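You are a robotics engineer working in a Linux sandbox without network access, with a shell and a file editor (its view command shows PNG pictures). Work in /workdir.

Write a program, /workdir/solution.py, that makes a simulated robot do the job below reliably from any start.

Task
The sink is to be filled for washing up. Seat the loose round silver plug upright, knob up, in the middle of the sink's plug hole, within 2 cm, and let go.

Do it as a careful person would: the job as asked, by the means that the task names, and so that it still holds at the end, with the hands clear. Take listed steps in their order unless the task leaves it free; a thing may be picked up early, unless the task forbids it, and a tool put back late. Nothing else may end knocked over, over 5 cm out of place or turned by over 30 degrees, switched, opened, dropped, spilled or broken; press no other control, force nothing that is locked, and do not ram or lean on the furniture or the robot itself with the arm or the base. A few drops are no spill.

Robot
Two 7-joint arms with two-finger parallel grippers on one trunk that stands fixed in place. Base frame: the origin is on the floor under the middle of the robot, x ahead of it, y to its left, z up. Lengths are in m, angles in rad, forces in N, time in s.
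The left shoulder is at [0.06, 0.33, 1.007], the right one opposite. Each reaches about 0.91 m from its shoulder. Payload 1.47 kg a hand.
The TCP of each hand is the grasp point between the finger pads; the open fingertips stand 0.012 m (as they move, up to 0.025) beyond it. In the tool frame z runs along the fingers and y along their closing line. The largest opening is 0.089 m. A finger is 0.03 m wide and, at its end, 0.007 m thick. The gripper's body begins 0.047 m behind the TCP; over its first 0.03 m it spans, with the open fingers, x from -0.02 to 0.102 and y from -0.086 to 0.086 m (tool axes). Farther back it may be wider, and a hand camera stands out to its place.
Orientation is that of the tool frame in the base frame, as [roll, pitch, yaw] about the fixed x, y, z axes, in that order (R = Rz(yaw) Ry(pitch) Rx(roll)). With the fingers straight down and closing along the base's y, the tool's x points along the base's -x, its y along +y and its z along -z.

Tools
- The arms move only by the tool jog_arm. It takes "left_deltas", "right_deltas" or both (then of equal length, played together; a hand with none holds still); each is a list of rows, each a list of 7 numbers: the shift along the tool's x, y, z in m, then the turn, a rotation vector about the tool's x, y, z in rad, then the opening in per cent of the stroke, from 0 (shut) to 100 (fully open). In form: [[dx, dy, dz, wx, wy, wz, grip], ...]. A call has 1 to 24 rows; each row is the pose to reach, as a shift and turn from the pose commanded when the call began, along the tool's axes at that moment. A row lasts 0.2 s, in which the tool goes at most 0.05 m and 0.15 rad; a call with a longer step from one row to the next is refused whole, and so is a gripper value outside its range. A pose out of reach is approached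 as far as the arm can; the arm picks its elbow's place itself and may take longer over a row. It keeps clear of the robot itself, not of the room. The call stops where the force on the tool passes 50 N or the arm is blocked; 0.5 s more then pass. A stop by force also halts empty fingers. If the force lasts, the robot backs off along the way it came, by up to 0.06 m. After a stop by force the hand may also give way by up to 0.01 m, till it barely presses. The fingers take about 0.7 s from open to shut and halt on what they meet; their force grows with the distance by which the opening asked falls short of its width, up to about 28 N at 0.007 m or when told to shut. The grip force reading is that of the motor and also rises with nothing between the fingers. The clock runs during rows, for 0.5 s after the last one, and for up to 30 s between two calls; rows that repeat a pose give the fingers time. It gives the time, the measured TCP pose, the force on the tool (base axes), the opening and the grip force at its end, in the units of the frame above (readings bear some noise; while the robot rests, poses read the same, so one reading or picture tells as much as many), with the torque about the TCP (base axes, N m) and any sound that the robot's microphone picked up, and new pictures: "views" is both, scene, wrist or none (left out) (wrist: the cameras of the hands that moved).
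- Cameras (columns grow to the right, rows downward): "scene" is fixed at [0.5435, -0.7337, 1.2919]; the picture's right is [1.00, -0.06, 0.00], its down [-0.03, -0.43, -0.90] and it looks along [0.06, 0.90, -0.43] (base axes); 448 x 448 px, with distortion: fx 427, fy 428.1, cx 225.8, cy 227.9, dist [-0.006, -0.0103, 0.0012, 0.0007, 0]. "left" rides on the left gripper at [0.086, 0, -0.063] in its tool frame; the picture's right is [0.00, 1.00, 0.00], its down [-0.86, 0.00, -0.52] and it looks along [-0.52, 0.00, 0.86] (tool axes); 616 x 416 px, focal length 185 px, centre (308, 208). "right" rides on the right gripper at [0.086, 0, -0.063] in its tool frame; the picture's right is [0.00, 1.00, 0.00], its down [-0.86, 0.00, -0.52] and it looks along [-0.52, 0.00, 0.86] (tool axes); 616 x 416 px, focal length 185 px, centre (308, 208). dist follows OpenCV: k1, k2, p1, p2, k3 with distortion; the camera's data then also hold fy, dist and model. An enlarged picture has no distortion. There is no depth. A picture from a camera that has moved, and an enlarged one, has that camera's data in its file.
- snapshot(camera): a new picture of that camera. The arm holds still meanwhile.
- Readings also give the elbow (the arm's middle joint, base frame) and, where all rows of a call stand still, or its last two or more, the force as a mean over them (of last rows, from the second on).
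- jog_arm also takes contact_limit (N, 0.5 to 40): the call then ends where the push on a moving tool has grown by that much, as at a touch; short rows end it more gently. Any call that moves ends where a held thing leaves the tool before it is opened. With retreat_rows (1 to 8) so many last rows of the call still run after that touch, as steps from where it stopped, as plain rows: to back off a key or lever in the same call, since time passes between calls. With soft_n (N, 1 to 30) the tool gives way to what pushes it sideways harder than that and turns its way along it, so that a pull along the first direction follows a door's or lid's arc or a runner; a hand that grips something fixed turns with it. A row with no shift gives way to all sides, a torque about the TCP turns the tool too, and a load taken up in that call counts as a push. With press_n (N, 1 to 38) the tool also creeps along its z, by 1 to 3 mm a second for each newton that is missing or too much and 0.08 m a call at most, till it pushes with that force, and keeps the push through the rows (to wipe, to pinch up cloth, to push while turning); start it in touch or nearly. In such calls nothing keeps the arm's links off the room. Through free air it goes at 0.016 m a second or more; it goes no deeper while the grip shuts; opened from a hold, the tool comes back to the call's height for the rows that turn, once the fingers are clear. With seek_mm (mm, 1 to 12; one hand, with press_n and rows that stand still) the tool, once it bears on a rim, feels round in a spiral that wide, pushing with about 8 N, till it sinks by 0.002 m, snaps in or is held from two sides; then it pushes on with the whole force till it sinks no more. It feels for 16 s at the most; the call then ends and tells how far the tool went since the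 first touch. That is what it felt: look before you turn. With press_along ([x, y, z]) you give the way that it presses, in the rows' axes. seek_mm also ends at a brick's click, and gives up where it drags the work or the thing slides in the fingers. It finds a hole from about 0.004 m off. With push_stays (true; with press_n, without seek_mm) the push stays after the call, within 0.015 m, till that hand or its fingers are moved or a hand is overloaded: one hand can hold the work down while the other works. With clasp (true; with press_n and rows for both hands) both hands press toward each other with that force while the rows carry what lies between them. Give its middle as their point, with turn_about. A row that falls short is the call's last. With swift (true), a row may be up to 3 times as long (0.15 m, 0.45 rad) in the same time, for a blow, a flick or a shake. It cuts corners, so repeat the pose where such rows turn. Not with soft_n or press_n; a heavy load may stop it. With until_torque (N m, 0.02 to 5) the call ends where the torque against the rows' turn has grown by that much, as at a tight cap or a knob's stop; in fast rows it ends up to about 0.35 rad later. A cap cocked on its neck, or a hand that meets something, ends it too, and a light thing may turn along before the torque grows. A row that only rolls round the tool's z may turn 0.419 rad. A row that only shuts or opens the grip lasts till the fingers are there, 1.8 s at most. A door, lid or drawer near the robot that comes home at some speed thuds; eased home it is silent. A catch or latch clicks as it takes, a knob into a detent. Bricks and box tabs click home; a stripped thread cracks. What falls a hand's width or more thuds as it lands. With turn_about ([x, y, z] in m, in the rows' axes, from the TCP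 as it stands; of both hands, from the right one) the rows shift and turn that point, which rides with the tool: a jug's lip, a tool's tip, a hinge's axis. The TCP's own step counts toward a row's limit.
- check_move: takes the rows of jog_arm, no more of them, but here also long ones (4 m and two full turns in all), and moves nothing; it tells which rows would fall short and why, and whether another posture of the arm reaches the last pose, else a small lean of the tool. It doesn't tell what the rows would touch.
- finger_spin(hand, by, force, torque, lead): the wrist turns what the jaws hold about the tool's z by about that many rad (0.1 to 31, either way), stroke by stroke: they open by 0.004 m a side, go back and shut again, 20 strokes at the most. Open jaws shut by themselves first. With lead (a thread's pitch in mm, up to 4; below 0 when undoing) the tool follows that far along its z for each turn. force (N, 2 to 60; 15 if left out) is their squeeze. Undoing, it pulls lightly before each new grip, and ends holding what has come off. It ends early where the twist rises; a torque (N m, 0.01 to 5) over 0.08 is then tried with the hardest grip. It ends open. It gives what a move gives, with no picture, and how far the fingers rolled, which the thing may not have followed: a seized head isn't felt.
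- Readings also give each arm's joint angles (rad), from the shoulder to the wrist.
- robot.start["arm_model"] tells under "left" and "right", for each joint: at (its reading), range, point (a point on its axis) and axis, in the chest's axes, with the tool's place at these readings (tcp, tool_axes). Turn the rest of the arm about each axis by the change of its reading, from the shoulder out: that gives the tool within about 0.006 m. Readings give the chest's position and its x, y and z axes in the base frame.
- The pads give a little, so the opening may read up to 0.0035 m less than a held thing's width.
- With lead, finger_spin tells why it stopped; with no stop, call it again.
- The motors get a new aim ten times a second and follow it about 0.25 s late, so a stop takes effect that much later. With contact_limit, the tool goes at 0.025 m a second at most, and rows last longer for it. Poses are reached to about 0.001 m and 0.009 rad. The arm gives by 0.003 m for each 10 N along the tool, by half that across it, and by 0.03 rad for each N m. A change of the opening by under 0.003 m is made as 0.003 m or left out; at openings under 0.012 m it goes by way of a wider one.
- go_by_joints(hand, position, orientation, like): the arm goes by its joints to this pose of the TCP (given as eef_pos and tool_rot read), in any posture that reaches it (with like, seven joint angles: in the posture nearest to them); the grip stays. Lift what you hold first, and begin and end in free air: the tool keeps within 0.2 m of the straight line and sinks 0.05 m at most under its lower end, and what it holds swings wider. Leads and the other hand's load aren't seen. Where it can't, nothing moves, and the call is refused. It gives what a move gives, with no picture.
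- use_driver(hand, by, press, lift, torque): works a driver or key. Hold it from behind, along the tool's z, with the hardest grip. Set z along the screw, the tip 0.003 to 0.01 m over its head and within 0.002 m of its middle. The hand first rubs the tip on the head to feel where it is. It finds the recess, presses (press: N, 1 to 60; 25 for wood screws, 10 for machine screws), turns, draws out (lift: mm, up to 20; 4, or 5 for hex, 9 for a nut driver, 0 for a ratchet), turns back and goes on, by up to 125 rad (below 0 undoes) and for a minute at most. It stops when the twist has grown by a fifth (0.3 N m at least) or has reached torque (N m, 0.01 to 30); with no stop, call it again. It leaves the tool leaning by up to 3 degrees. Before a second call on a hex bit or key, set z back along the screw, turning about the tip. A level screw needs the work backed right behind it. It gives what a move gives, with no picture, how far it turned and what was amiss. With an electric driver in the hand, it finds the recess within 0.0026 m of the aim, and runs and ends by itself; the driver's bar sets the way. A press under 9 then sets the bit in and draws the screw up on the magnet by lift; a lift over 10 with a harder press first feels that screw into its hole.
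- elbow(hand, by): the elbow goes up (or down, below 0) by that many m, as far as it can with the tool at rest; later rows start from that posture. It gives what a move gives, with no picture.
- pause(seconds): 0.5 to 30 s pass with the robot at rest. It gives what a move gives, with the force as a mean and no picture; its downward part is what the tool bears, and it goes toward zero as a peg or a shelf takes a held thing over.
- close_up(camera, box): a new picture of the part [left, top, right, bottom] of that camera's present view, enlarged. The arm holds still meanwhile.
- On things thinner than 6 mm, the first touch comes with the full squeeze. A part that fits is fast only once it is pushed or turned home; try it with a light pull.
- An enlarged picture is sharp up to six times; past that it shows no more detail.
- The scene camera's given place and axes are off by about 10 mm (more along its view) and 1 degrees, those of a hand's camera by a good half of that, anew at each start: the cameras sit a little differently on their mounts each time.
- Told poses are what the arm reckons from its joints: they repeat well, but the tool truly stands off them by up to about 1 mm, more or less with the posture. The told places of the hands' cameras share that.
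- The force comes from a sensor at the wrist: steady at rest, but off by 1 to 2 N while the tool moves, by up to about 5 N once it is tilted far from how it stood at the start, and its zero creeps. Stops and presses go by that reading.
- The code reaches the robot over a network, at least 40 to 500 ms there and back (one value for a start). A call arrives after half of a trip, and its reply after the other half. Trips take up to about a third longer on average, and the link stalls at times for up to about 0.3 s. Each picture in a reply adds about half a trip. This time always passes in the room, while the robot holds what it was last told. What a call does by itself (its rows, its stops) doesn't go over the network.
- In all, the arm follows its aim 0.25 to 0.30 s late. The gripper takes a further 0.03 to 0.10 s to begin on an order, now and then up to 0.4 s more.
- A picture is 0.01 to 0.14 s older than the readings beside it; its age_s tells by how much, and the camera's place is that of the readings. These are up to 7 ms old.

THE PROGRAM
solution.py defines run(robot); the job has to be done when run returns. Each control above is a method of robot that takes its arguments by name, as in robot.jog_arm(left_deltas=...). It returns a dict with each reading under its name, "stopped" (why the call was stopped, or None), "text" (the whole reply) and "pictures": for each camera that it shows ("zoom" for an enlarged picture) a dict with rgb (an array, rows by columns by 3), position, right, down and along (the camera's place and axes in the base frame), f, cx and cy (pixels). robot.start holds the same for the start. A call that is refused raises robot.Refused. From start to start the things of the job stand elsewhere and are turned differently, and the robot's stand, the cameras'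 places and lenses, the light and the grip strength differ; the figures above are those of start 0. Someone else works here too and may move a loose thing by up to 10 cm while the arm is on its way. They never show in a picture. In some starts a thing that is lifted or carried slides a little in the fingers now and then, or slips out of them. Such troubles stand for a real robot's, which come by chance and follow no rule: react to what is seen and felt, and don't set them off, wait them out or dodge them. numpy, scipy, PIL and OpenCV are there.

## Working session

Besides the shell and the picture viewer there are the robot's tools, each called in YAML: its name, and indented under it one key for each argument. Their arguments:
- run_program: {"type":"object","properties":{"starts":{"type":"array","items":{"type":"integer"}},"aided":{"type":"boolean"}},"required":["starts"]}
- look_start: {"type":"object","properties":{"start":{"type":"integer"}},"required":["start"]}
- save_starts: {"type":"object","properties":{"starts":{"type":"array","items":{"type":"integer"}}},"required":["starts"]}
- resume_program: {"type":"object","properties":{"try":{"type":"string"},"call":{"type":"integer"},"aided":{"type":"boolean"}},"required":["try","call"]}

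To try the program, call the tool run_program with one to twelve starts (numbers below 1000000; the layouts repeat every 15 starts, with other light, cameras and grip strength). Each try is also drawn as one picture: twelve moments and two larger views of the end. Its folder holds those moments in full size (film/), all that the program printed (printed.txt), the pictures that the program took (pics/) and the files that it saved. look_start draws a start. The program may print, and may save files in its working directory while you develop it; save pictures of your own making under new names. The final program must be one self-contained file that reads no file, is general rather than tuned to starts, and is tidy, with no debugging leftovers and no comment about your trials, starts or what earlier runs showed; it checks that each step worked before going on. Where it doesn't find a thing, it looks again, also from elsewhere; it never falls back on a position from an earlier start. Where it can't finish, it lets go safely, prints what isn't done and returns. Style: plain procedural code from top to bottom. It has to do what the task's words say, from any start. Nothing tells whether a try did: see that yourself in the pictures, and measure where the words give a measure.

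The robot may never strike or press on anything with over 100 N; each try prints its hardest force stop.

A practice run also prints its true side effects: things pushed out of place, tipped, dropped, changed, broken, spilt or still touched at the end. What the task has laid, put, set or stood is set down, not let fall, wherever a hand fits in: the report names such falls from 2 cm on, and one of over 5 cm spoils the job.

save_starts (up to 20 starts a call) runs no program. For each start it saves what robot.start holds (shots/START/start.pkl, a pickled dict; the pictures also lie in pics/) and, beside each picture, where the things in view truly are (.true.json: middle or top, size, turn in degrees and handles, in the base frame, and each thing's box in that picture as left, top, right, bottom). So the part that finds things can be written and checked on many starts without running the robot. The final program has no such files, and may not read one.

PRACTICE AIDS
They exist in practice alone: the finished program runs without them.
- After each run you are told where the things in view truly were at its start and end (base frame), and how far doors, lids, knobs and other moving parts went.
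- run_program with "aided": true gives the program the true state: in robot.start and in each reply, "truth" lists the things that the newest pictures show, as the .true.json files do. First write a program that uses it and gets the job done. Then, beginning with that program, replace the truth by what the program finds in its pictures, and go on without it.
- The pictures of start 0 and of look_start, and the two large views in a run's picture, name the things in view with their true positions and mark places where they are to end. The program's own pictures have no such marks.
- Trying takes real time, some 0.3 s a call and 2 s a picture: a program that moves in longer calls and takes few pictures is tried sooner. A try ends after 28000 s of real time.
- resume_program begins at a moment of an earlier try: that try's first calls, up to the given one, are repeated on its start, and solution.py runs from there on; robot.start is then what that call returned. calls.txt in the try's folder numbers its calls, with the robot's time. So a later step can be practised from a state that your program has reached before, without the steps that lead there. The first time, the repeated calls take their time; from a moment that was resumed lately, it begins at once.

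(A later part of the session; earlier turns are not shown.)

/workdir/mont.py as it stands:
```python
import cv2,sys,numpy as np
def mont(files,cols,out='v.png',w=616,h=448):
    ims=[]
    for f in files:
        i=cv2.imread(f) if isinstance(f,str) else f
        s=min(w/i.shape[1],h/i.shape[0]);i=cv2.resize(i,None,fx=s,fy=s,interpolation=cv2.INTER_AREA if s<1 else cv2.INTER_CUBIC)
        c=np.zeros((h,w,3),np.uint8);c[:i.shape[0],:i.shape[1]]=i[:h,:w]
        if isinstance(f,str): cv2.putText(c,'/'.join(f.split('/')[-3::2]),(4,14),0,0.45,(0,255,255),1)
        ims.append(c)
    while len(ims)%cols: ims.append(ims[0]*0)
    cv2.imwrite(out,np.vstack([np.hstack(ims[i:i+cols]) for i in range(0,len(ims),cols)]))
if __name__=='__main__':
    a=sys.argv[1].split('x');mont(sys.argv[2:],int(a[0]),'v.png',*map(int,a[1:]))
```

View /workdir/v.png

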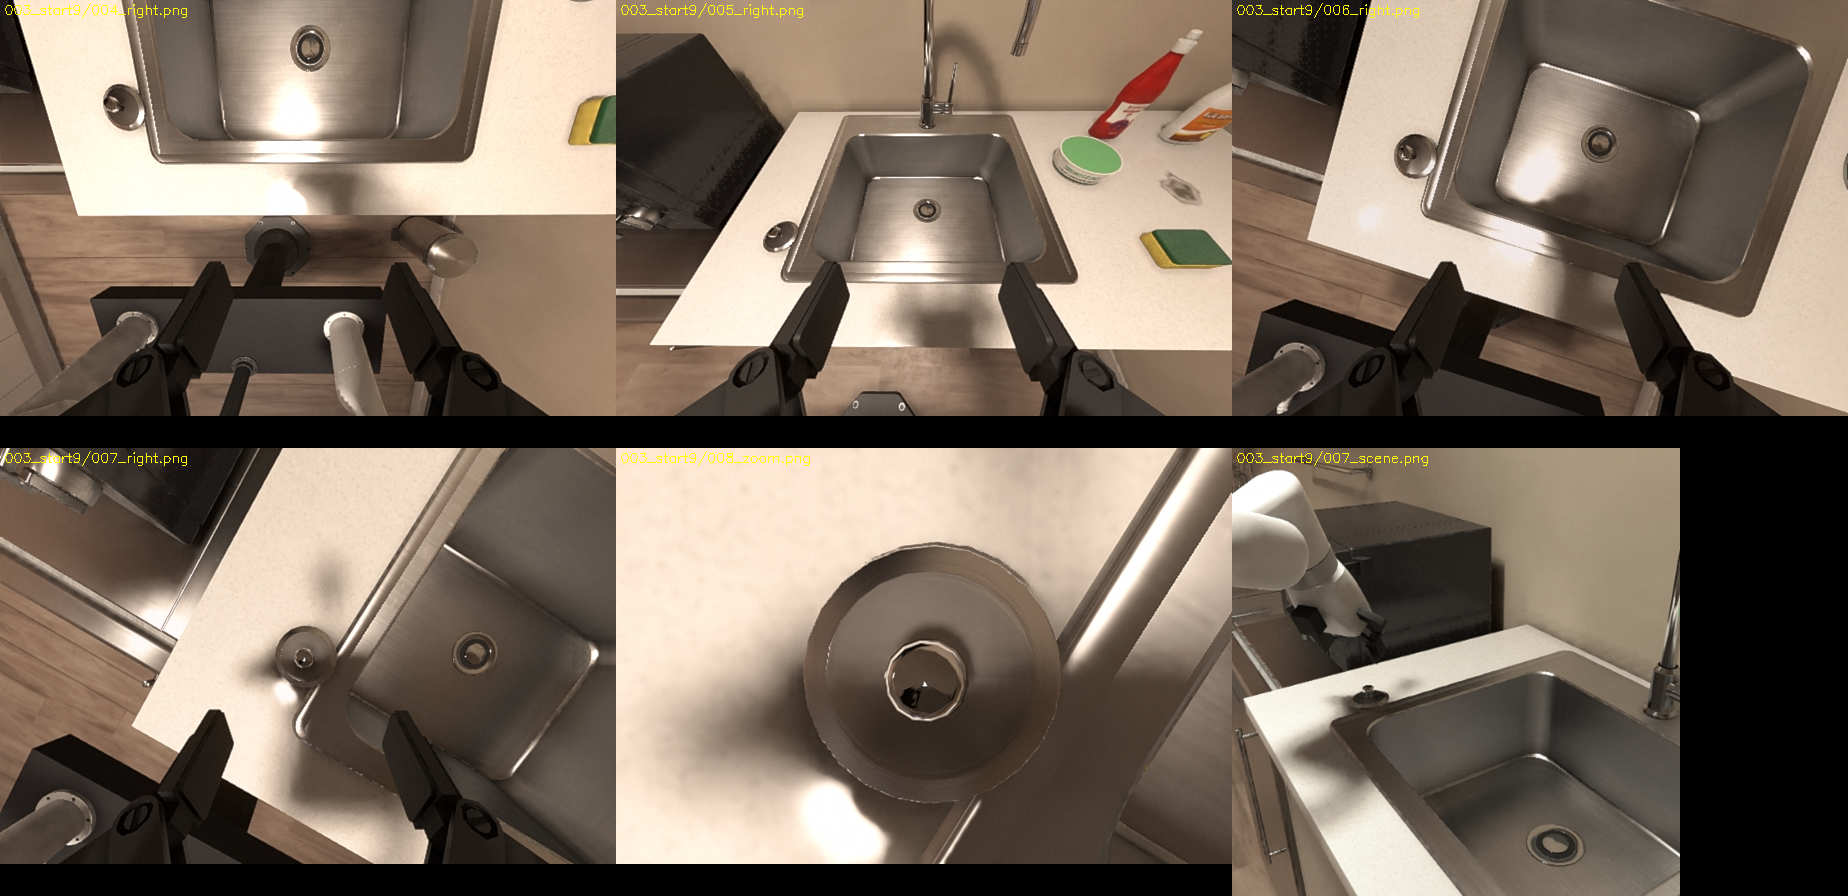

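```bash
cd /workdir; cat > solution.py <<'E'
import numpy as np, pickle
from scipy.spatial.transform import Rotation as Rot
LOG=[]
def pose(r, hand='right'):
    return np.array(r[hand+'_eef_pos']), Rot.from_euler('xyz', r[hand+'_tool_rot']).as_matrix()

def orient(yaw, tilt):
    return Rot.from_euler('z', yaw).as_matrix() @ Rot.from_euler('y', -tilt).as_matrix() @ np.diag([1., -1, -1])

def brief(tag, r):
    extra=[l for l in r['text'].split('\n') if not l.startswith(('left_','right_','chest','t:','right joints'))]
    pl=[(t['centre'],t['tilt']) for t in r.get('truth',[]) if t['name']=='plug'] if r.get('pictures') else ''
    print(tag, r['t'], r['right_eef_pos'], r['right_tool_rot'], 'F', r['right_ft_force'], 'w', r['right_width'], r['right_grip_force'], 'q', r['right_joint angles'], 'el', r['right_elbow'], r['stopped'], extra, pl)
    LOG.append((tag,r))

def move(robot, r, p, R, grip, tag='', hand='right', step=0.04, **kw):
    while True:
        p0, R0 = pose(r, hand)
        d = R0.T @ (np.array(p) - p0); w = Rot.from_matrix(R0.T @ R).as_rotvec()
        n = max(1, int(np.ceil(max(np.linalg.norm(d) / step, np.linalg.norm(w) / 0.13))))
        rows = [list(d * k / n) + list(w * k / n) + [grip] for k in range(1, min(n, 24) + 1)]
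        r = robot.jog_arm(**{hand+'_deltas':rows}, **kw)
        brief(tag, r)
        if n <= 24 or r['stopped']: return r

def proj(c, p):
    d = np.array(p) - c['position']
    return np.array([c['cx'] + c['f'] * d @ c['right'] / (d @ c['along']), c['cy'] + c['f'] * d @ c['down'] / (d @ c['along'])])

def zoom(robot, r, p, rad, tag):
    c=r['pictures']['right'];u=proj(c,p);h=max(35,c['f']*rad/((p-c['position'])@c['along']))
    z=robot.close_up(camera='right', box=[int(max(0,u[0]-h*1.48)), int(max(0,u[1]-h)), int(min(616,u[0]+h*1.48)), int(min(416,u[1]+h))])
    LOG.append((tag,z))

def get(r,name,old=None):
    for t in r['truth']:
        if t['name']==name: return np.array(t['handles'][0] if name=='plug' else t['top'])
    return old

SH=np.array([0.06,-0.33,1.007])
def yaw_to(p): return np.arctan2(p[1]-SH[1],p[0]-SH[0])

def run(robot):
    try: job(robot)
    finally: pickle.dump(LOG,open('log.pkl','wb'))

def job(robot):
    r = robot.start
    knob=get(r,'plug');hole=get(r,'kitchen sink plug hole')
    p,R=pose(r,'left')
    if p[1]<0.4: r=move(robot,r,[0.35,0.42,p[2]],R,100,'left','left')
    r = move(robot, r, [0.45, -0.2, 1.15], orient(np.pi / 2, 0), 100,'flip')
    for i,(p,y,t) in enumerate((([0.6,-0.2,1.1],0.1,0.54),([0.65,-0.05,1.08],0.6,0.54),([0.7,-0.25,1.02],-0.5,0.3))):
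        r = move(robot, r, p, orient(y,t), 100, f'survey{i}', views='wrist')
        knob=get(r,'plug',knob)
        zoom(robot,r,hole,0.07,f'zhole{i}')
        if i<2: zoom(robot,r,knob,0.06,f'zplug{i}')
    rr=np.hypot(*(hole-SH)[:2])
    for tilt in np.radians(np.arange(12,40)):
        if np.hypot(rr-0.265*np.sin(tilt)-0.076*np.cos(tilt),hole[2]+0.022+0.265*np.cos(tilt)-0.076*np.sin(tilt)-SH[2])<0.637: break
    print('tilt',np.degrees(tilt))
    G=np.array([-0.002,0,0.018]);up=np.array([0,0,1.])
    R=orient(yaw_to(knob),tilt)
    r=move(robot,r,knob+0.09*up-R@G,R,100,'hover',views='wrist')
    knob=get(r,'plug',knob);zoom(robot,r,knob,0.06,'zhover')
    r=move(robot,r,knob+0.02*up-R@G,R,45,'pre',views='wrist')
    knob=get(r,'plug',knob);zoom(robot,r,knob,0.06,'zpre')
    r=move(robot,r,knob+0.006*up-R@G,R,45,'pre2')
    r=move(robot,r,knob-0.012*up-R@G,R,45,'touch',step=0.001,contact_limit=3,views='both')
    p,_=pose(r);print('touch at',p+R@G-knob)
    r=move(robot,r,p+0.003*up,R,45,'back')
    r=robot.jog_arm(right_deltas=[[0,0,0,0,0,0,0]]*3,views='both');brief('shut',r)
    u=proj(r['pictures']['scene'],knob)
    robot.close_up(camera='scene',box=[int(u[0]-37),int(u[1]-37),int(u[0]+37),int(u[1]+37)])
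    p,_=pose(r)
    r=move(robot,r,p+0.04*up,R,0,'lift',step=0.02,views='both')
    zoom(robot,r,knob+0.04*up,0.06,'zheld')
    R=orient(yaw_to(hole),tilt)
    goal=hole+0.024*up
    r=move(robot,r,np.r_[goal[:2],knob[2]+0.04]-R@G,R,0,'over',step=0.03,views='both')
    r=move(robot,r,goal+0.07*up-R@G,R,0,'down',step=0.02,views='both')
    r=move(robot,r,goal+0.015*up-R@G,R,0,'down2',step=0.02,views='both')
    r=move(robot,r,goal-0.02*up-R@G,R,0,'seat',step=0.0015,contact_limit=3,views='both')
    p,_=pose(r);print('seat at',p+R@G-hole)
    r=robot.jog_arm(right_deltas=[[0,0,0,0,0,0,50]]*3,views='both');brief('open',r)
    r=move(robot,r,p+0.1*up,R,50,'up',step=0.02,views='both')
    zoom(robot,r,hole,0.07,'zend')
    r=move(robot,r,p+[-0.05,0,0.28],R,100,'up2',step=0.03,views='both')
E
```

```text
(no output)
```

run_program:
  starts: [8,1]
  aided: true

```text
start 8: the program ran to its end; ended at 48 s after 29 calls; force stops 0; side effects: none; picture: runs/004_start8/film.png
truly, at the start (base frame, m): plug middle [0.705, 0.069, 0.925], turned 0.0 degrees; kitchen sink plug hole top [0.873, -0.225, 0.74], turned -90.0 degrees; microwave power dial middle [0.73, 0.326, 1.044], turned to 180.0 degrees (shut 0.0, open 180.0); microwave timer dial middle [0.73, 0.326, 0.947], turned to -0.0 degrees (shut 0.0, open 300.0)
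truly, at the end (base frame, m): plug middle [0.873, -0.225, 0.754], turned -28.0 degrees; kitchen sink plug hole top [0.873, -0.225, 0.74], turned -90.0 degrees; tap lever middle [1.078, -0.285, 0.982], turned to 0.0 degrees (shut 0.0, open 40.0); microwave power dial middle [0.73, 0.326, 1.044], turned to 180.0 degrees (shut 0.0, open 180.0); microwave timer dial middle [0.73, 0.326, 0.947], turned to -0.0 degrees (shut 0.0, open 300.0); microwave door middle [0.758, 0.556, 0.991], turned to 0.0 degrees (shut 0.0, open 100.0)
truly, parts that move: microwave power dial turns from 0 (shut) to 180 (open) degrees: 180 at the start, 180 to 180 on the way, 180 at the end; microwave timer dial turns from 0 (shut) to 300 (open) degrees: -0 at the start, -0 to -0 on the way, -0 at the end; microwave door turns from 0 (shut) to 100 (open) degrees: 0 at the start, 0 to 0 on the way, 0 at the end; tap lever turns from 0 (shut) to 40 (open) degrees: 0 at the start, 0 to 0 on the way, 0 at the end
.141, -0.456, 0.553] F [0.2, 0.9, 0.3] w 0.0404 0.0 q [0.696, 0.712, -0.208, 1.251, 0.19, 0.738, -0.096] el [0.2442, -0.191, 1.1948] None [] 
shut 27.9 [0.699, 0.067, 0.9511] [3.14, -0.453, 0.555] F [0.2, 0.7, 0.1] w 0.0204 26.0 q [0.696, 0.712, -0.208, 1.251, 0.19, 0.738, -0.096] el [0.244, -0.1901, 1.1951] None [] [([0.704, 0.07, 0.925], 3)]
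lift 29.5 [0.6996, 0.067, 0.9911] [-3.138, -0.449, 0.553] F [0.6, 0.4, -0.4] w 0.0204 25.7 q [0.686, 0.698, -0.208, 1.157, 0.18, 0.852, -0.086] el [0.2432, -0.194, 1.198] None [] [([0.705, 0.07, 0.965], 3)]
over 33.1 [0.8521, -0.2016, 0.9895] [-3.135, -0.456, 0.162] F [0.1, 0.4, -0.1] w 0.02 25.9 q [0.201, 1.136, -0.213, 0.391, 0.22, 1.169, -0.049] el [0.3441, -0.2831, 1.0839] None ['right hand out of reach, approached as far as the arm can: row 12 (row 12: the arm is stretched; short by 0.028 m and 0.035 rad)'] [([0.858, -0.2, 0.963], 1)]
down 35.8 [0.867, -0.2258, 0.8509] [3.14, -0.458, 0.127] F [0.5, 0.9, -0.3] w 0.02 25.7 q [0.192, 1.145, -0.152, 0.771, 0.173, 0.775, -0.061] el [0.345, -0.2828, 1.081] None [] [([0.873, -0.225, 0.824], 1)]
down2 37.3 [0.867, -0.2258, 0.7971] [3.14, -0.452, 0.136] F [1.0, 0.7, -0.7] w 0.02 26.4 q [0.185, 1.23, -0.136, 0.766, 0.175, 0.698, -0.075] el [0.35, -0.2831, 1.0563] None [] [([0.873, -0.225, 0.77], 1)]
seat 41.0 [0.8678, -0.2256, 0.7809] [3.141, -0.454, 0.128] F [0.4, 0.2, 0.8] w 0.02 26.4 q [0.185, 1.269, -0.136, 0.744, 0.175, 0.682, -0.063] el [0.352, -0.283, 1.044] stopped in row 15 (right hand): the force on the tool changed by as much as was asked; the commanded pose now lies on the row's line, as far along as the tool got ["stopped in row 15 (right hand): the force on the tool changed by as much as was asked; the commanded pose now lies on the row's line, as far along as the tool got"] [([0.873, -0.225, 0.754], 1)]
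seat at [0.0008429  0.00018045 0.02384496]
open 42.9 [0.8678, -0.2256, 0.7809] [3.141, -0.454, 0.128] F [0.6, 0.7, 0.2] w 0.0439 0.0 q [0.185, 1.269, -0.136, 0.744, 0.175, 0.684, -0.063] el [0.352, -0.283, 1.044] None [] [([0.873, -0.225, 0.754], 1)]
up 44.9 [0.8674, -0.2259, 0.8808] [3.14, -0.452, 0.127] F [0.3, 0.3, -0.4] w 0.0439 0.0 q [0.183, 1.133, -0.143, 0.707, 0.155, 0.855, -0.051] el [0.3439, -0.285, 1.084] None [] [([0.873, -0.225, 0.754], 1)]
up2 47.5 [0.8183, -0.2265, 1.0612] [-3.141, -0.45, 0.127] F [0.7, 0.4, 0.4] w 0.0888 0.1 q [0.204, 0.805, -0.154, 0.77, 0.124, 1.122, -0.033] el [0.304, -0.2881, 1.1729] None [] [([0.873, -0.225, 0.754], 1)]

start 1: the program ran to its end; ended at 60 s after 29 calls; force stops 0; side effects: none; picture: runs/004_start1/film.png
truly, at the start (base frame, m): plug middle [0.655, 0.019, 0.925], turned 0.0 degrees; kitchen sink plug hole top [0.823, -0.275, 0.74], turned -90.0 degrees; microwave power dial middle [0.68, 0.276, 1.044], turned to 180.0 degrees (shut 0.0, open 180.0); microwave timer dial middle [0.68, 0.276, 0.947], turned to -0.0 degrees (shut 0.0, open 300.0)
truly, at the end (base frame, m): plug middle [0.655, 0.019, 0.925], turned -5.0 degrees; kitchen sink plug hole top [0.823, -0.275, 0.74], turned -90.0 degrees; tap spout middle [0.989, -0.342, 1.182], turned to 60.0 degrees (shut 0.0, open 60.0); microwave power dial middle [0.68, 0.276, 1.044], turned to 180.0 degrees (shut 0.0, open 180.0); microwave door middle [0.708, 0.506, 0.991], turned to 0.0 degrees (shut 0.0, open 100.0); microwave timer dial middle [0.68, 0.276, 0.947], turned to -0.0 degrees (shut 0.0, open 300.0)
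truly, parts that move: microwave power dial turns from 0 (shut) to 180 (open) degrees: 180 at the start, 180 to 180 on the way, 180 at the end; microwave timer dial turns from 0 (shut) to 300 (open) degrees: -0 at the start, -0 to -0 on the way, -0 at the end; microwave door turns from 0 (shut) to 100 (open) degrees: 0 at the start, 0 to 0 on the way, 0 at the end; tap spout turns from 0 (shut) to 60 (open) degrees: 60 at the start, 60 to 60 on the way, 60 at the end
[-0.1, 0.4, -0.1] w 0.0209 28.2 q [0.688, 0.635, -0.23, 1.274, 0.164, 1.04, -0.089] el [0.2341, -0.2029, 1.213] None [] [([0.655, 0.019, 0.925], 3)]
lift 35.9 [0.6538, 0.018, 0.9906] [-3.14, -0.211, 0.525] F [0.0, 0.1, -0.3] w 0.0 22.5 q [0.679, 0.621, -0.23, 1.182, 0.154, 1.143, -0.07] el [0.2331, -0.206, 1.215] stopped in row 3 (right hand): the held thing left the tool; the commanded pose is now the measured one ['stopped in row 3 (right hand): the held thing left the tool; the commanded pose is now the measured one'] [([0.655, 0.019, 0.925], 3)]
over 40.2 [0.7919, -0.2268, 0.9915] [3.141, -0.21, 0.152] F [0.1, 0.3, -0.1] w 0.0 22.5 q [0.187, 1.084, -0.253, 0.372, 0.236, 1.489, -0.056] el [0.3399, -0.29, 1.099] None ['right hand out of reach, approached as far as the arm can: row 11 (row 11: the arm is stretched; short by 0.028 m and 0.035 rad)'] [([0.655, 0.019, 0.925], 3)]
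down 43.4 [0.8208, -0.2743, 0.852] [-3.138, -0.209, 0.068] F [0.2, 0.0, -0.3] w 0.0 23.0 q [0.131, 1.117, -0.157, 0.712, 0.159, 1.11, -0.047] el [0.3449, -0.3009, 1.0892] None [] [([0.655, 0.019, 0.925], 3)]
down2 45.3 [0.8226, -0.2747, 0.7992] [3.137, -0.215, 0.072] F [-0.1, 0.4, 0.3] w 0.0 22.6 q [0.136, 1.175, -0.154, 0.763, 0.157, 0.998, -0.051] el [0.349, -0.2991, 1.0721] None [] [([0.655, 0.019, 0.925], 3)]
seat 51.1 [0.8207, -0.2757, 0.7683] [-3.137, -0.204, 0.068] F [0.3, 0.1, 0.5] w 0.0 22.9 q [0.127, 1.222, -0.141, 0.761, 0.162, 0.963, -0.056] el [0.352, -0.3, 1.0589] stopped in row 22 (right hand): the force on the tool changed by as much as was asked; the commanded pose now lies on the row's line, as far along as the tool got ["stopped in row 22 (right hand): the force on the tool changed by as much as was asked; the commanded pose now lies on the row's line, as far along as the tool got"] [([0.655, 0.019, 0.925], 3)]
seat at [-0.00051851 -0.00057158  0.01027752]
open 53.4 [0.8208, -0.276, 0.7683] [3.138, -0.204, 0.07] F [0.0, 0.2, -0.4] w 0.044 0.0 q [0.131, 1.223, -0.147, 0.757, 0.159, 0.965, -0.052] el [0.352, -0.2989, 1.058] None [] [([0.655, 0.019, 0.925], 3)]
up 56.1 [0.8205, -0.276, 0.8687] [-3.136, -0.209, 0.075] F [0.2, 0.3, -0.2] w 0.044 0.1 q [0.12, 1.112, -0.141, 0.675, 0.147, 1.152, -0.052] el [0.3439, -0.3031, 1.09] None [] [([0.655, 0.019, 0.925], 3)]
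up2 59.5 [0.7702, -0.2749, 1.0475] [3.138, -0.208, 0.068] F [0.1, 0.0, -0.5] w 0.0888 0.1 q [0.133, 0.848, -0.15, 0.625, 0.115, 1.466, -0.024] el [0.3132, -0.3041, 1.162] None [] [([0.655, 0.019, 0.925], 3)]
```

```bash
cd /workdir; for s in 8 1; do grep -E "^(tilt|hover|pre|touch|back|shut|lift)" runs/004_start$s/printed.txt | cut -c1-330; done; ls runs/004_start1 runs/004_start1/pics | grep -v json | tr '\n' ' '
```

```text
tilt 26.0
hover 18.2 [0.7005, 0.0664, 1.0418] [3.141, -0.452, 0.559] F [0.1, 0.6, 0.5] w 0.0888 0.0 q [0.682, 0.7, -0.229, 1.012, 0.185, 0.991, -0.084] el [0.244, -0.1951, 1.1978] None [] [([0.705, 0.069, 0.925], 3)]
pre 20.1 [0.7001, 0.0663, 0.9714] [3.141, -0.455, 0.553] F [0.5, 0.7, 0.1] w 0.0404 0.0 q [0.696, 0.702, -0.215, 1.213, 0.188, 0.789, -0.094] el [0.2421, -0.192, 1.198] None [] [([0.705, 0.069, 0.925], 3)]
pre2 22.1 [0.6992, 0.0672, 0.9559] [3.141, -0.455, 0.553] F [0.2, 0.2, 0.4] w 0.0404 0.1 q [0.698, 0.71, -0.211, 1.243, 0.19, 0.75, -0.096] el [0.2432, -0.1909, 1.1959] None [] 
touch 25.2 [0.699, 0.0673, 0.9481] [3.14, -0.454, 0.555] F [0.3, 0.7, 0.8] w 0.0404 0.3 q [0.698, 0.716, -0.209, 1.255, 0.19, 0.733, -0.096] el [0.2441, -0.19, 1.195] stopped in row 12 (right hand): the force on the tool changed by as much as was asked; the commanded pose now lies on the row's line, as far along as the tool got 
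touch at [-0.00082182  0.00051127 -0.00295504]
back 26.2 [0.699, 0.067, 0.9514] [-3.141, -0.456, 0.553] F [0.2, 0.9, 0.3] w 0.0404 0.0 q [0.696, 0.712, -0.208, 1.251, 0.19, 0.738, -0.096] el [0.2442, -0.191, 1.1948] None [] 
shut 27.9 [0.699, 0.067, 0.9511] [3.14, -0.453, 0.555] F [0.2, 0.7, 0.1] w 0.0204 26.0 q [0.696, 0.712, -0.208, 1.251, 0.19, 0.738, -0.096] el [0.244, -0.1901, 1.1951] None [] [([0.704, 0.07, 0.925], 3)]
lift 29.5 [0.6996, 0.067, 0.9911] [-3.138, -0.449, 0.553] F [0.6, 0.4, -0.4] w 0.0204 25.7 q [0.686, 0.698, -0.208, 1.157, 0.18, 0.852, -0.086] el [0.2432, -0.194, 1.198] None [] [([0.705, 0.07, 0.965], 3)]
tilt 12.000000000000002
hover 21.7 [0.6541, 0.0188, 1.0419] [3.142, -0.206, 0.529] F [0.3, -0.2, 0.1] w 0.0888 0.1 q [0.67, 0.654, -0.25, 0.981, 0.164, 1.316, -0.066] el [0.2401, -0.2039, 1.208] None [] [([0.655, 0.019, 0.925], 3)]
pre 23.9 [0.6529, 0.0205, 0.9729] [-3.14, -0.209, 0.534] F [-0.1, -0.1, 0.4] w 0.0396 0.0 q [0.689, 0.63, -0.236, 1.22, 0.162, 1.1, -0.082] el [0.2331, -0.204, 1.214] None [] [([0.655, 0.019, 0.925], 3)]
pre2 26.1 [0.6537, 0.0188, 0.9569] [-3.14, -0.21, 0.525] F [0.0, 0.3, -0.1] w 0.0396 0.0 q [0.689, 0.634, -0.236, 1.262, 0.164, 1.056, -0.079] el [0.2331, -0.2032, 1.213] None [] 
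touch 29.7 [0.6538, 0.0187, 0.948] [3.141, -0.208, 0.534] F [0.1, 0.3, 0.6] w 0.0396 0.6 q [0.688, 0.637, -0.23, 1.278, 0.164, 1.035, -0.089] el [0.2339, -0.2029, 1.212] stopped in row 13 (right hand): the force on the tool changed by as much as was asked; the commanded pose now lies on the row's line, as far along as the tool g
touch at [ 0.00033951 -0.0003944  -0.00402248]
back 31.3 [0.6537, 0.0184, 0.9512] [-3.14, -0.208, 0.534] F [0.1, 0.2, 0.1] w 0.0396 0.1 q [0.686, 0.635, -0.23, 1.274, 0.164, 1.04, -0.089] el [0.2341, -0.2029, 1.213] None [] 
shut 33.3 [0.6537, 0.0185, 0.9511] [-3.14, -0.21, 0.534] F [-0.1, 0.4, -0.1] w 0.0209 28.2 q [0.688, 0.635, -0.23, 1.274, 0.164, 1.04, -0.089] el [0.2341, -0.2029, 1.213] None [] [([0.655, 0.019, 0.925], 3)]
lift 35.9 [0.6538, 0.018, 0.9906] [-3.14, -0.211, 0.525] F [0.0, 0.1, -0.3] w 0.0 22.5 q [0.679, 0.621, -0.23, 1.182, 0.154, 1.143, -0.07] el [0.2331, -0.206, 1.215] stopped in row 3 (right hand): the held thing left the tool; the commanded pose is now the measured one ['stopped in row 3 (right hand): the held thing left the too
runs/004_start1: calls.txt film film.png log.pkl pics printed.txt solution.py  runs/004_start1/pics: 000_left.png 000_right.png 000_scene.png 004_right.png 005_zoom.png 006_zoom.png 007_right.png 009_zoom.png 010_zoom.png 011_right.png 012_zoom.png 014_right.png 015_zoom.png 016_right.png 017_zoom.png 020_right.png 020_scene.png 022_right.png 022_scene.png 023_zoom.png 024_right.png 024_scene.png 025_zoom.png 026_right.png 026_scene.png 027_right.png 027_scene.png 028_right.png 028_scene.png 029_right.png 029_scene.png 030_right.png 030_scene.png 031_right.png 031_scene.png 032_zoom.png 033_right.png 033_scene.png 
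```

View /workdir/runs/004_start8/film.png

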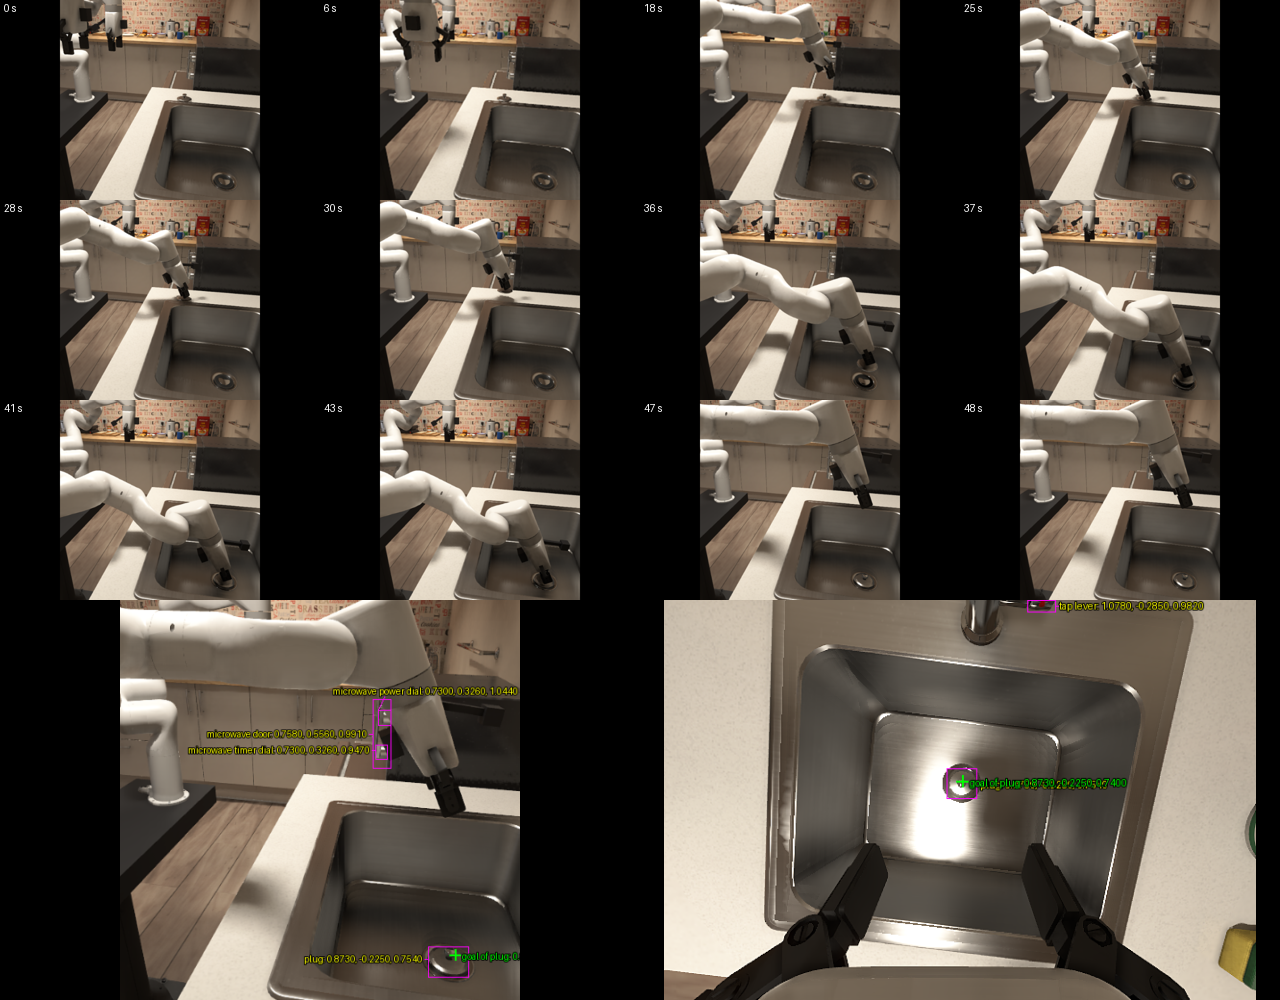

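```bash
cd /workdir; cat runs/004_start1/calls.txt | tr '\n' ';'; ls runs/004_start8/pics | grep png | tr '\n' ' '; python3 mont.py 3 runs/004_start1/pics/{017_zoom,023_zoom,024_right}.png $(ls runs/004_start8/pics/*zoom.png | sed -n 7,10p) $(ls runs/004_start8/pics/*scene.png | sed -n 8p)  $(ls runs/004_start8/pics/*right.png | sed -n 12p)
```

```text
1 2.6 s jog_arm;2 6.1 s jog_arm;3 9.4 s jog_arm;4 10.1 s close_up;5 10.7 s close_up;6 13.4 s jog_arm;7 14.0 s close_up;8 14.6 s close_up;9 18.3 s jog_arm;10 18.9 s close_up;11 21.7 s jog_arm;12 22.4 s close_up;13 23.9 s jog_arm;14 24.5 s close_up;15 26.1 s jog_arm;16 29.7 s jog_arm;17 31.3 s jog_arm;18 33.3 s jog_arm;19 34.1 s close_up;20 35.9 s jog_arm;21 36.7 s close_up;22 40.2 s jog_arm;23 43.4 s jog_arm;24 45.3 s jog_arm;25 51.1 s jog_arm;26 53.4 s jog_arm;27 56.1 s jog_arm;28 56.9 s close_up;29 59.5 s jog_arm;000_left.png 000_right.png 000_scene.png 004_right.png 005_zoom.png 006_zoom.png 007_right.png 009_zoom.png 010_zoom.png 011_right.png 012_zoom.png 013_right.png 015_zoom.png 016_right.png 017_zoom.png 019_right.png 019_scene.png 021_right.png 021_scene.png 022_zoom.png 023_right.png 023_scene.png 024_zoom.png 025_right.png 025_scene.png 026_right.png 026_scene.png 027_right.png 027_scene.png 028_right.png 028_scene.png 029_right.png 029_scene.png 030_right.png 030_scene.png 031_zoom.png 032_right.png 032_scene.png 
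```

View /workdir/v.png

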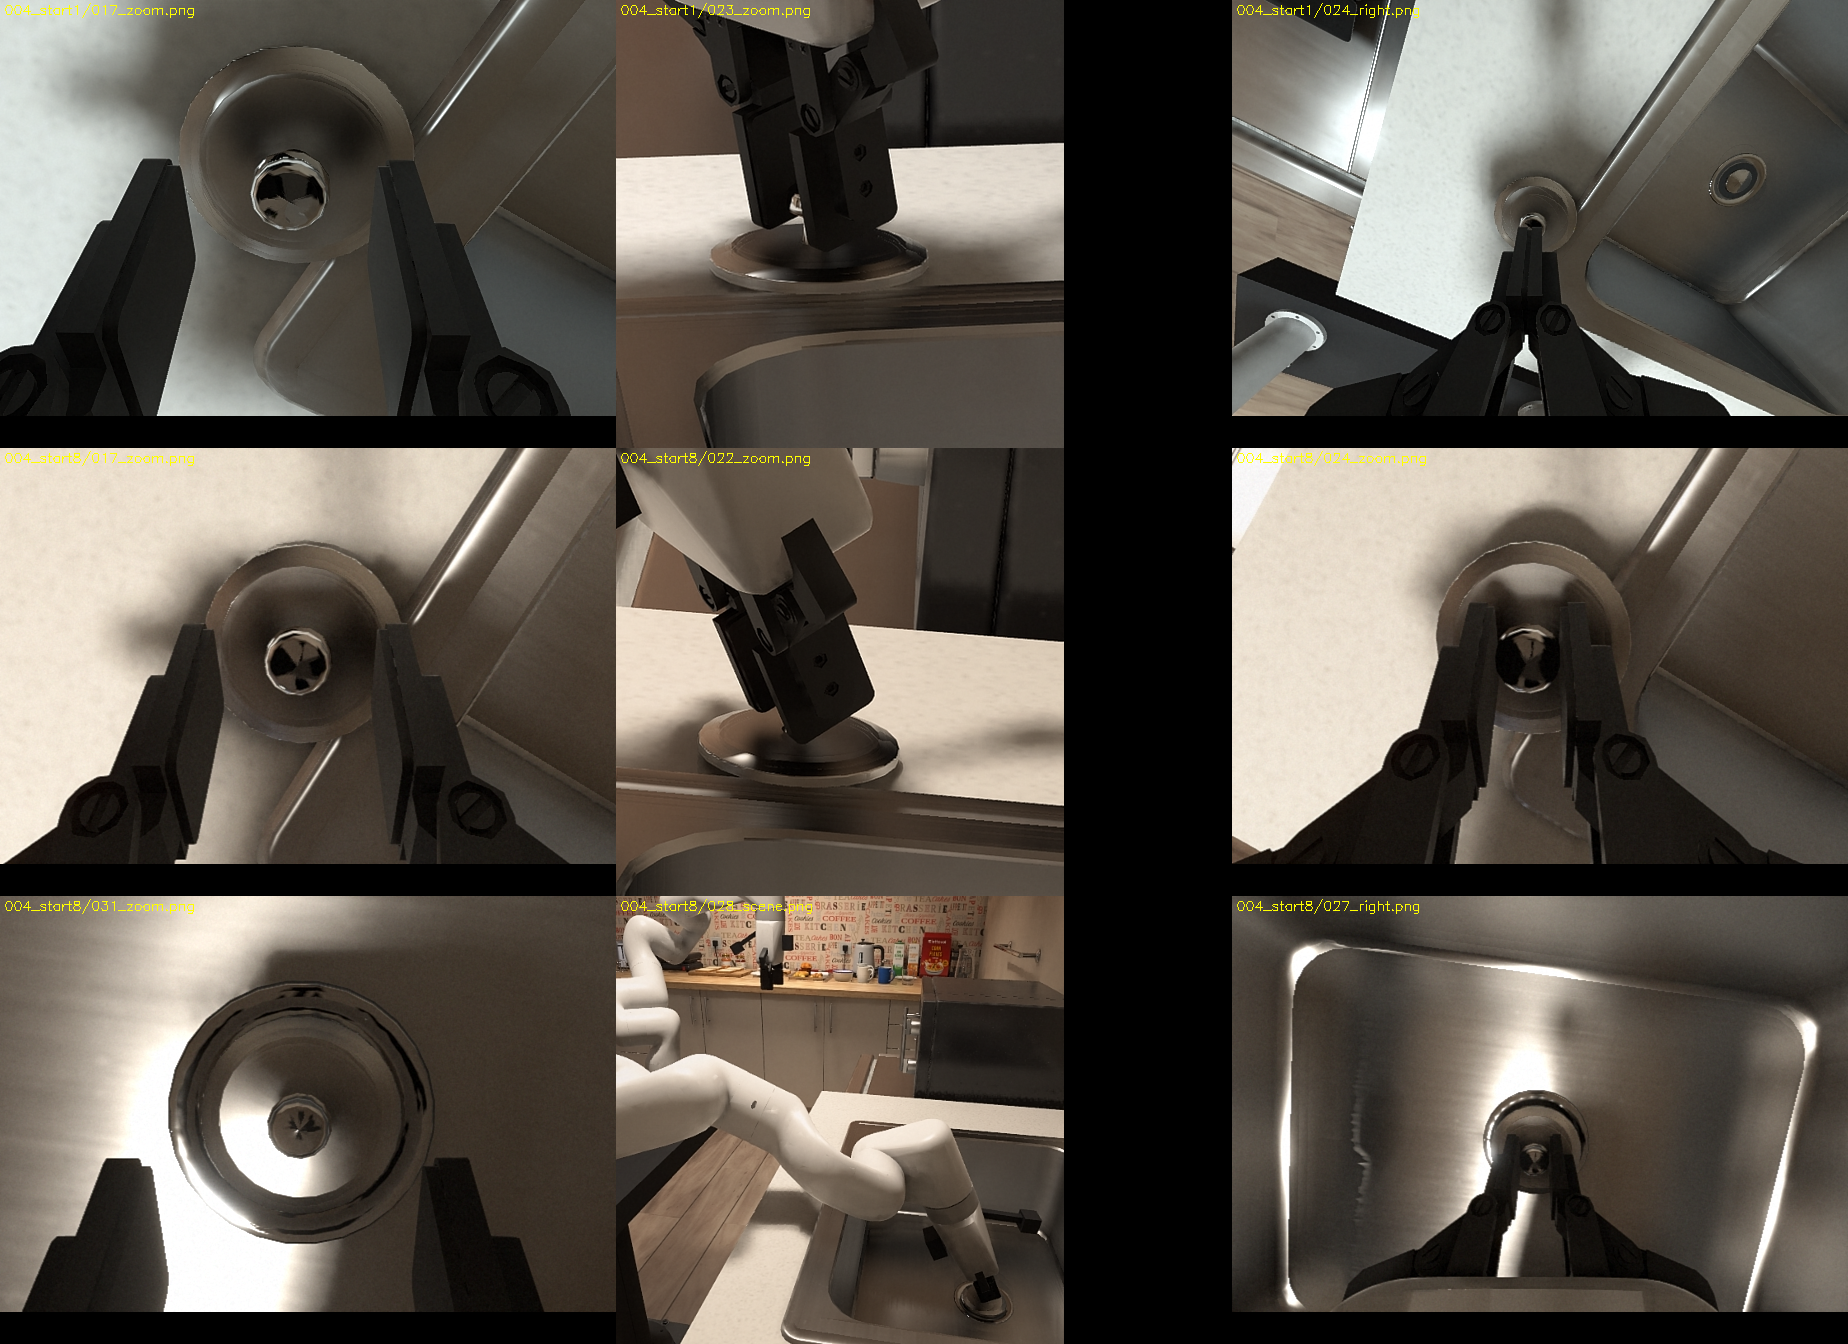

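```bash
cd /workdir; python3 - <<'E'
s=open('solution.py').read()
s=s[:s.index('def job(robot):')]
s=s.replace("    print(tag, r['t'],","    print(tag, r['t'],").replace("extra, pl)","extra, pl, file=TXT, flush=True)").replace("LOG=[]","LOG=[];TXT=open('log.txt','w')")
s+='''
up=np.array([0,0,1.])
def need(p):
    rr=np.hypot(*(p-SH)[:2])
    for tilt in np.radians(np.arange(10,60,0.5)):
        if np.hypot(rr-0.265*np.sin(tilt)-0.076*np.cos(tilt),p[2]+0.265*np.cos(tilt)-0.076*np.sin(tilt)-SH[2])<0.640: break
    return tilt

def job(robot):
    r = robot.start
    knob=get(r,'plug');hole=get(r,'kitchen sink plug hole')
    p,R=pose(r,'left')
    if p[1]<0.4: r=move(robot,r,[0.35,0.42,p[2]],R,100,'left','left')
    r = move(robot, r, [0.45, -0.2, 1.15], orient(np.pi / 2, 0), 100,'flip')
    r = move(robot, r, [0.62,-0.12,1.1], orient(0.3,0.54), 100, 'survey', views='wrist')
    knob=get(r,'plug',knob)
    zoom(robot,r,hole,0.07,'zhole0');zoom(robot,r,knob,0.06,'zplug0')
    for i,(d,y,t) in enumerate((([-0.08,0.05,0.24],-0.8,0.35),([-0.12,0,0.24],0.1,0.9),([-0.13,0,0.22],0.1,0.1),([-0.08,-0.04,0.24],1.0,0.35))):
        r = move(robot, r, hole+d, orient(y,t), 100, f'cal{i}', views='wrist')
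        zoom(robot,r,hole,0.07,f'zhole{i+1}')
    G=np.array([-0.003,0,0.018])
    goal=hole+0.024*up
    for attempt in range(4):
        p,R=pose(r)
        if attempt: 
            r = move(robot, r, [0.62,-0.12,1.1], orient(0.3,0.54), 100, 'survey', views='wrist')
            knob=get(r,'plug',knob);zoom(robot,r,knob,0.06,'zplug0')
            print('again: plug',[t for t in r['truth'] if t['name']=='plug'])
            if knob[2]<0.9: return
        for k in range(4):
            tilt=max(need(goal),need(knob+0.02*up));R=orient(yaw_to(knob),tilt)
            r=move(robot,r,knob+0.03*up-R@(G+[0,0,0.07]),R,70,'hover',views='wrist')
            k2=get(r,'plug',knob);zoom(robot,r,k2,0.06,'zhover')
            if np.linalg.norm(k2-knob)<0.005:
                r=move(robot,r,knob+0.025*up-R@G,R,70,'pre',views='wrist')
                k2=get(r,'plug',knob);zoom(robot,r,k2,0.06,'zpre')
                if np.linalg.norm(k2-knob)<0.005: break
            print('moved',knob,k2,r['t'],LOG[-1][0]);knob=k2
        r=move(robot,r,knob+0.004*up-R@G,R,40,'pre2')
        r=move(robot,r,knob-0.012*up-R@G,R,40,'touch',step=0.001,contact_limit=3)
        p,_=pose(r);print('tilt',np.degrees(tilt).round(1),'touch at',(p+R@G-knob).round(4))
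        r=move(robot,r,p+0.002*up,R,40,'back')
        r=robot.jog_arm(right_deltas=[[0,0,0,0,0,0,0]]*3);brief('shut',r)
        p,_=pose(r);w=[r['right_width']]
        r=move(robot,r,p+0.04*up,R,0,'lift',step=0.01,views='wrist');w.append(r['right_width'])
        zoom(robot,r,knob+0.04*up,0.06,'zheld')
        if r['right_width']<0.01: print('lost in lift',r['stopped']);continue
        R=orient(yaw_to(hole),tilt)
        r=move(robot,r,np.r_[goal[0]-0.05,goal[1],knob[2]+0.04]-R@G,R,0,'over',step=0.03,views='wrist');w.append(r['right_width'])
        if r['right_width']<0.01: print('lost in carry',r['stopped']);continue
        r=move(robot,r,goal+0.05*up-R@G,R,0,'down',step=0.02,views='wrist');w.append(r['right_width'])
        if r['right_width']<0.01: print('lost in down',r['stopped']);r=move(robot,r,hole+[-0.06,0,0.25],R,100,'out');continue
        print('held at',(R.T@(get(r,'plug')-pose(r)[0])).round(4),w,[t['tilt'] for t in r['truth'] if t['name']=='plug'])
        zoom(robot,r,goal+0.05*up,0.06,'zheld2')
        r=move(robot,r,goal+0.012*up-R@G,R,0,'down2',step=0.01)
        r=move(robot,r,goal-0.02*up-R@G,R,0,'seat',step=0.0015,contact_limit=3)
        p,_=pose(r);print('seat at',(p+R@G-hole).round(4))
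        r=robot.jog_arm(right_deltas=[[0,0,0,0,0,0,60]]*3);brief('open',r)
        r=move(robot,r,p+0.08*up,R,60,'up',step=0.02,views='wrist')
        zoom(robot,r,hole,0.07,'zend')
        r=move(robot,r,hole+[-0.08,0,0.25],R,100,'up2',step=0.03,views='wrist')
        zoom(robot,r,hole,0.07,'zend2')
        return
'''
open('solution.py','w').write(s)
E
```

```text
(no output)
```

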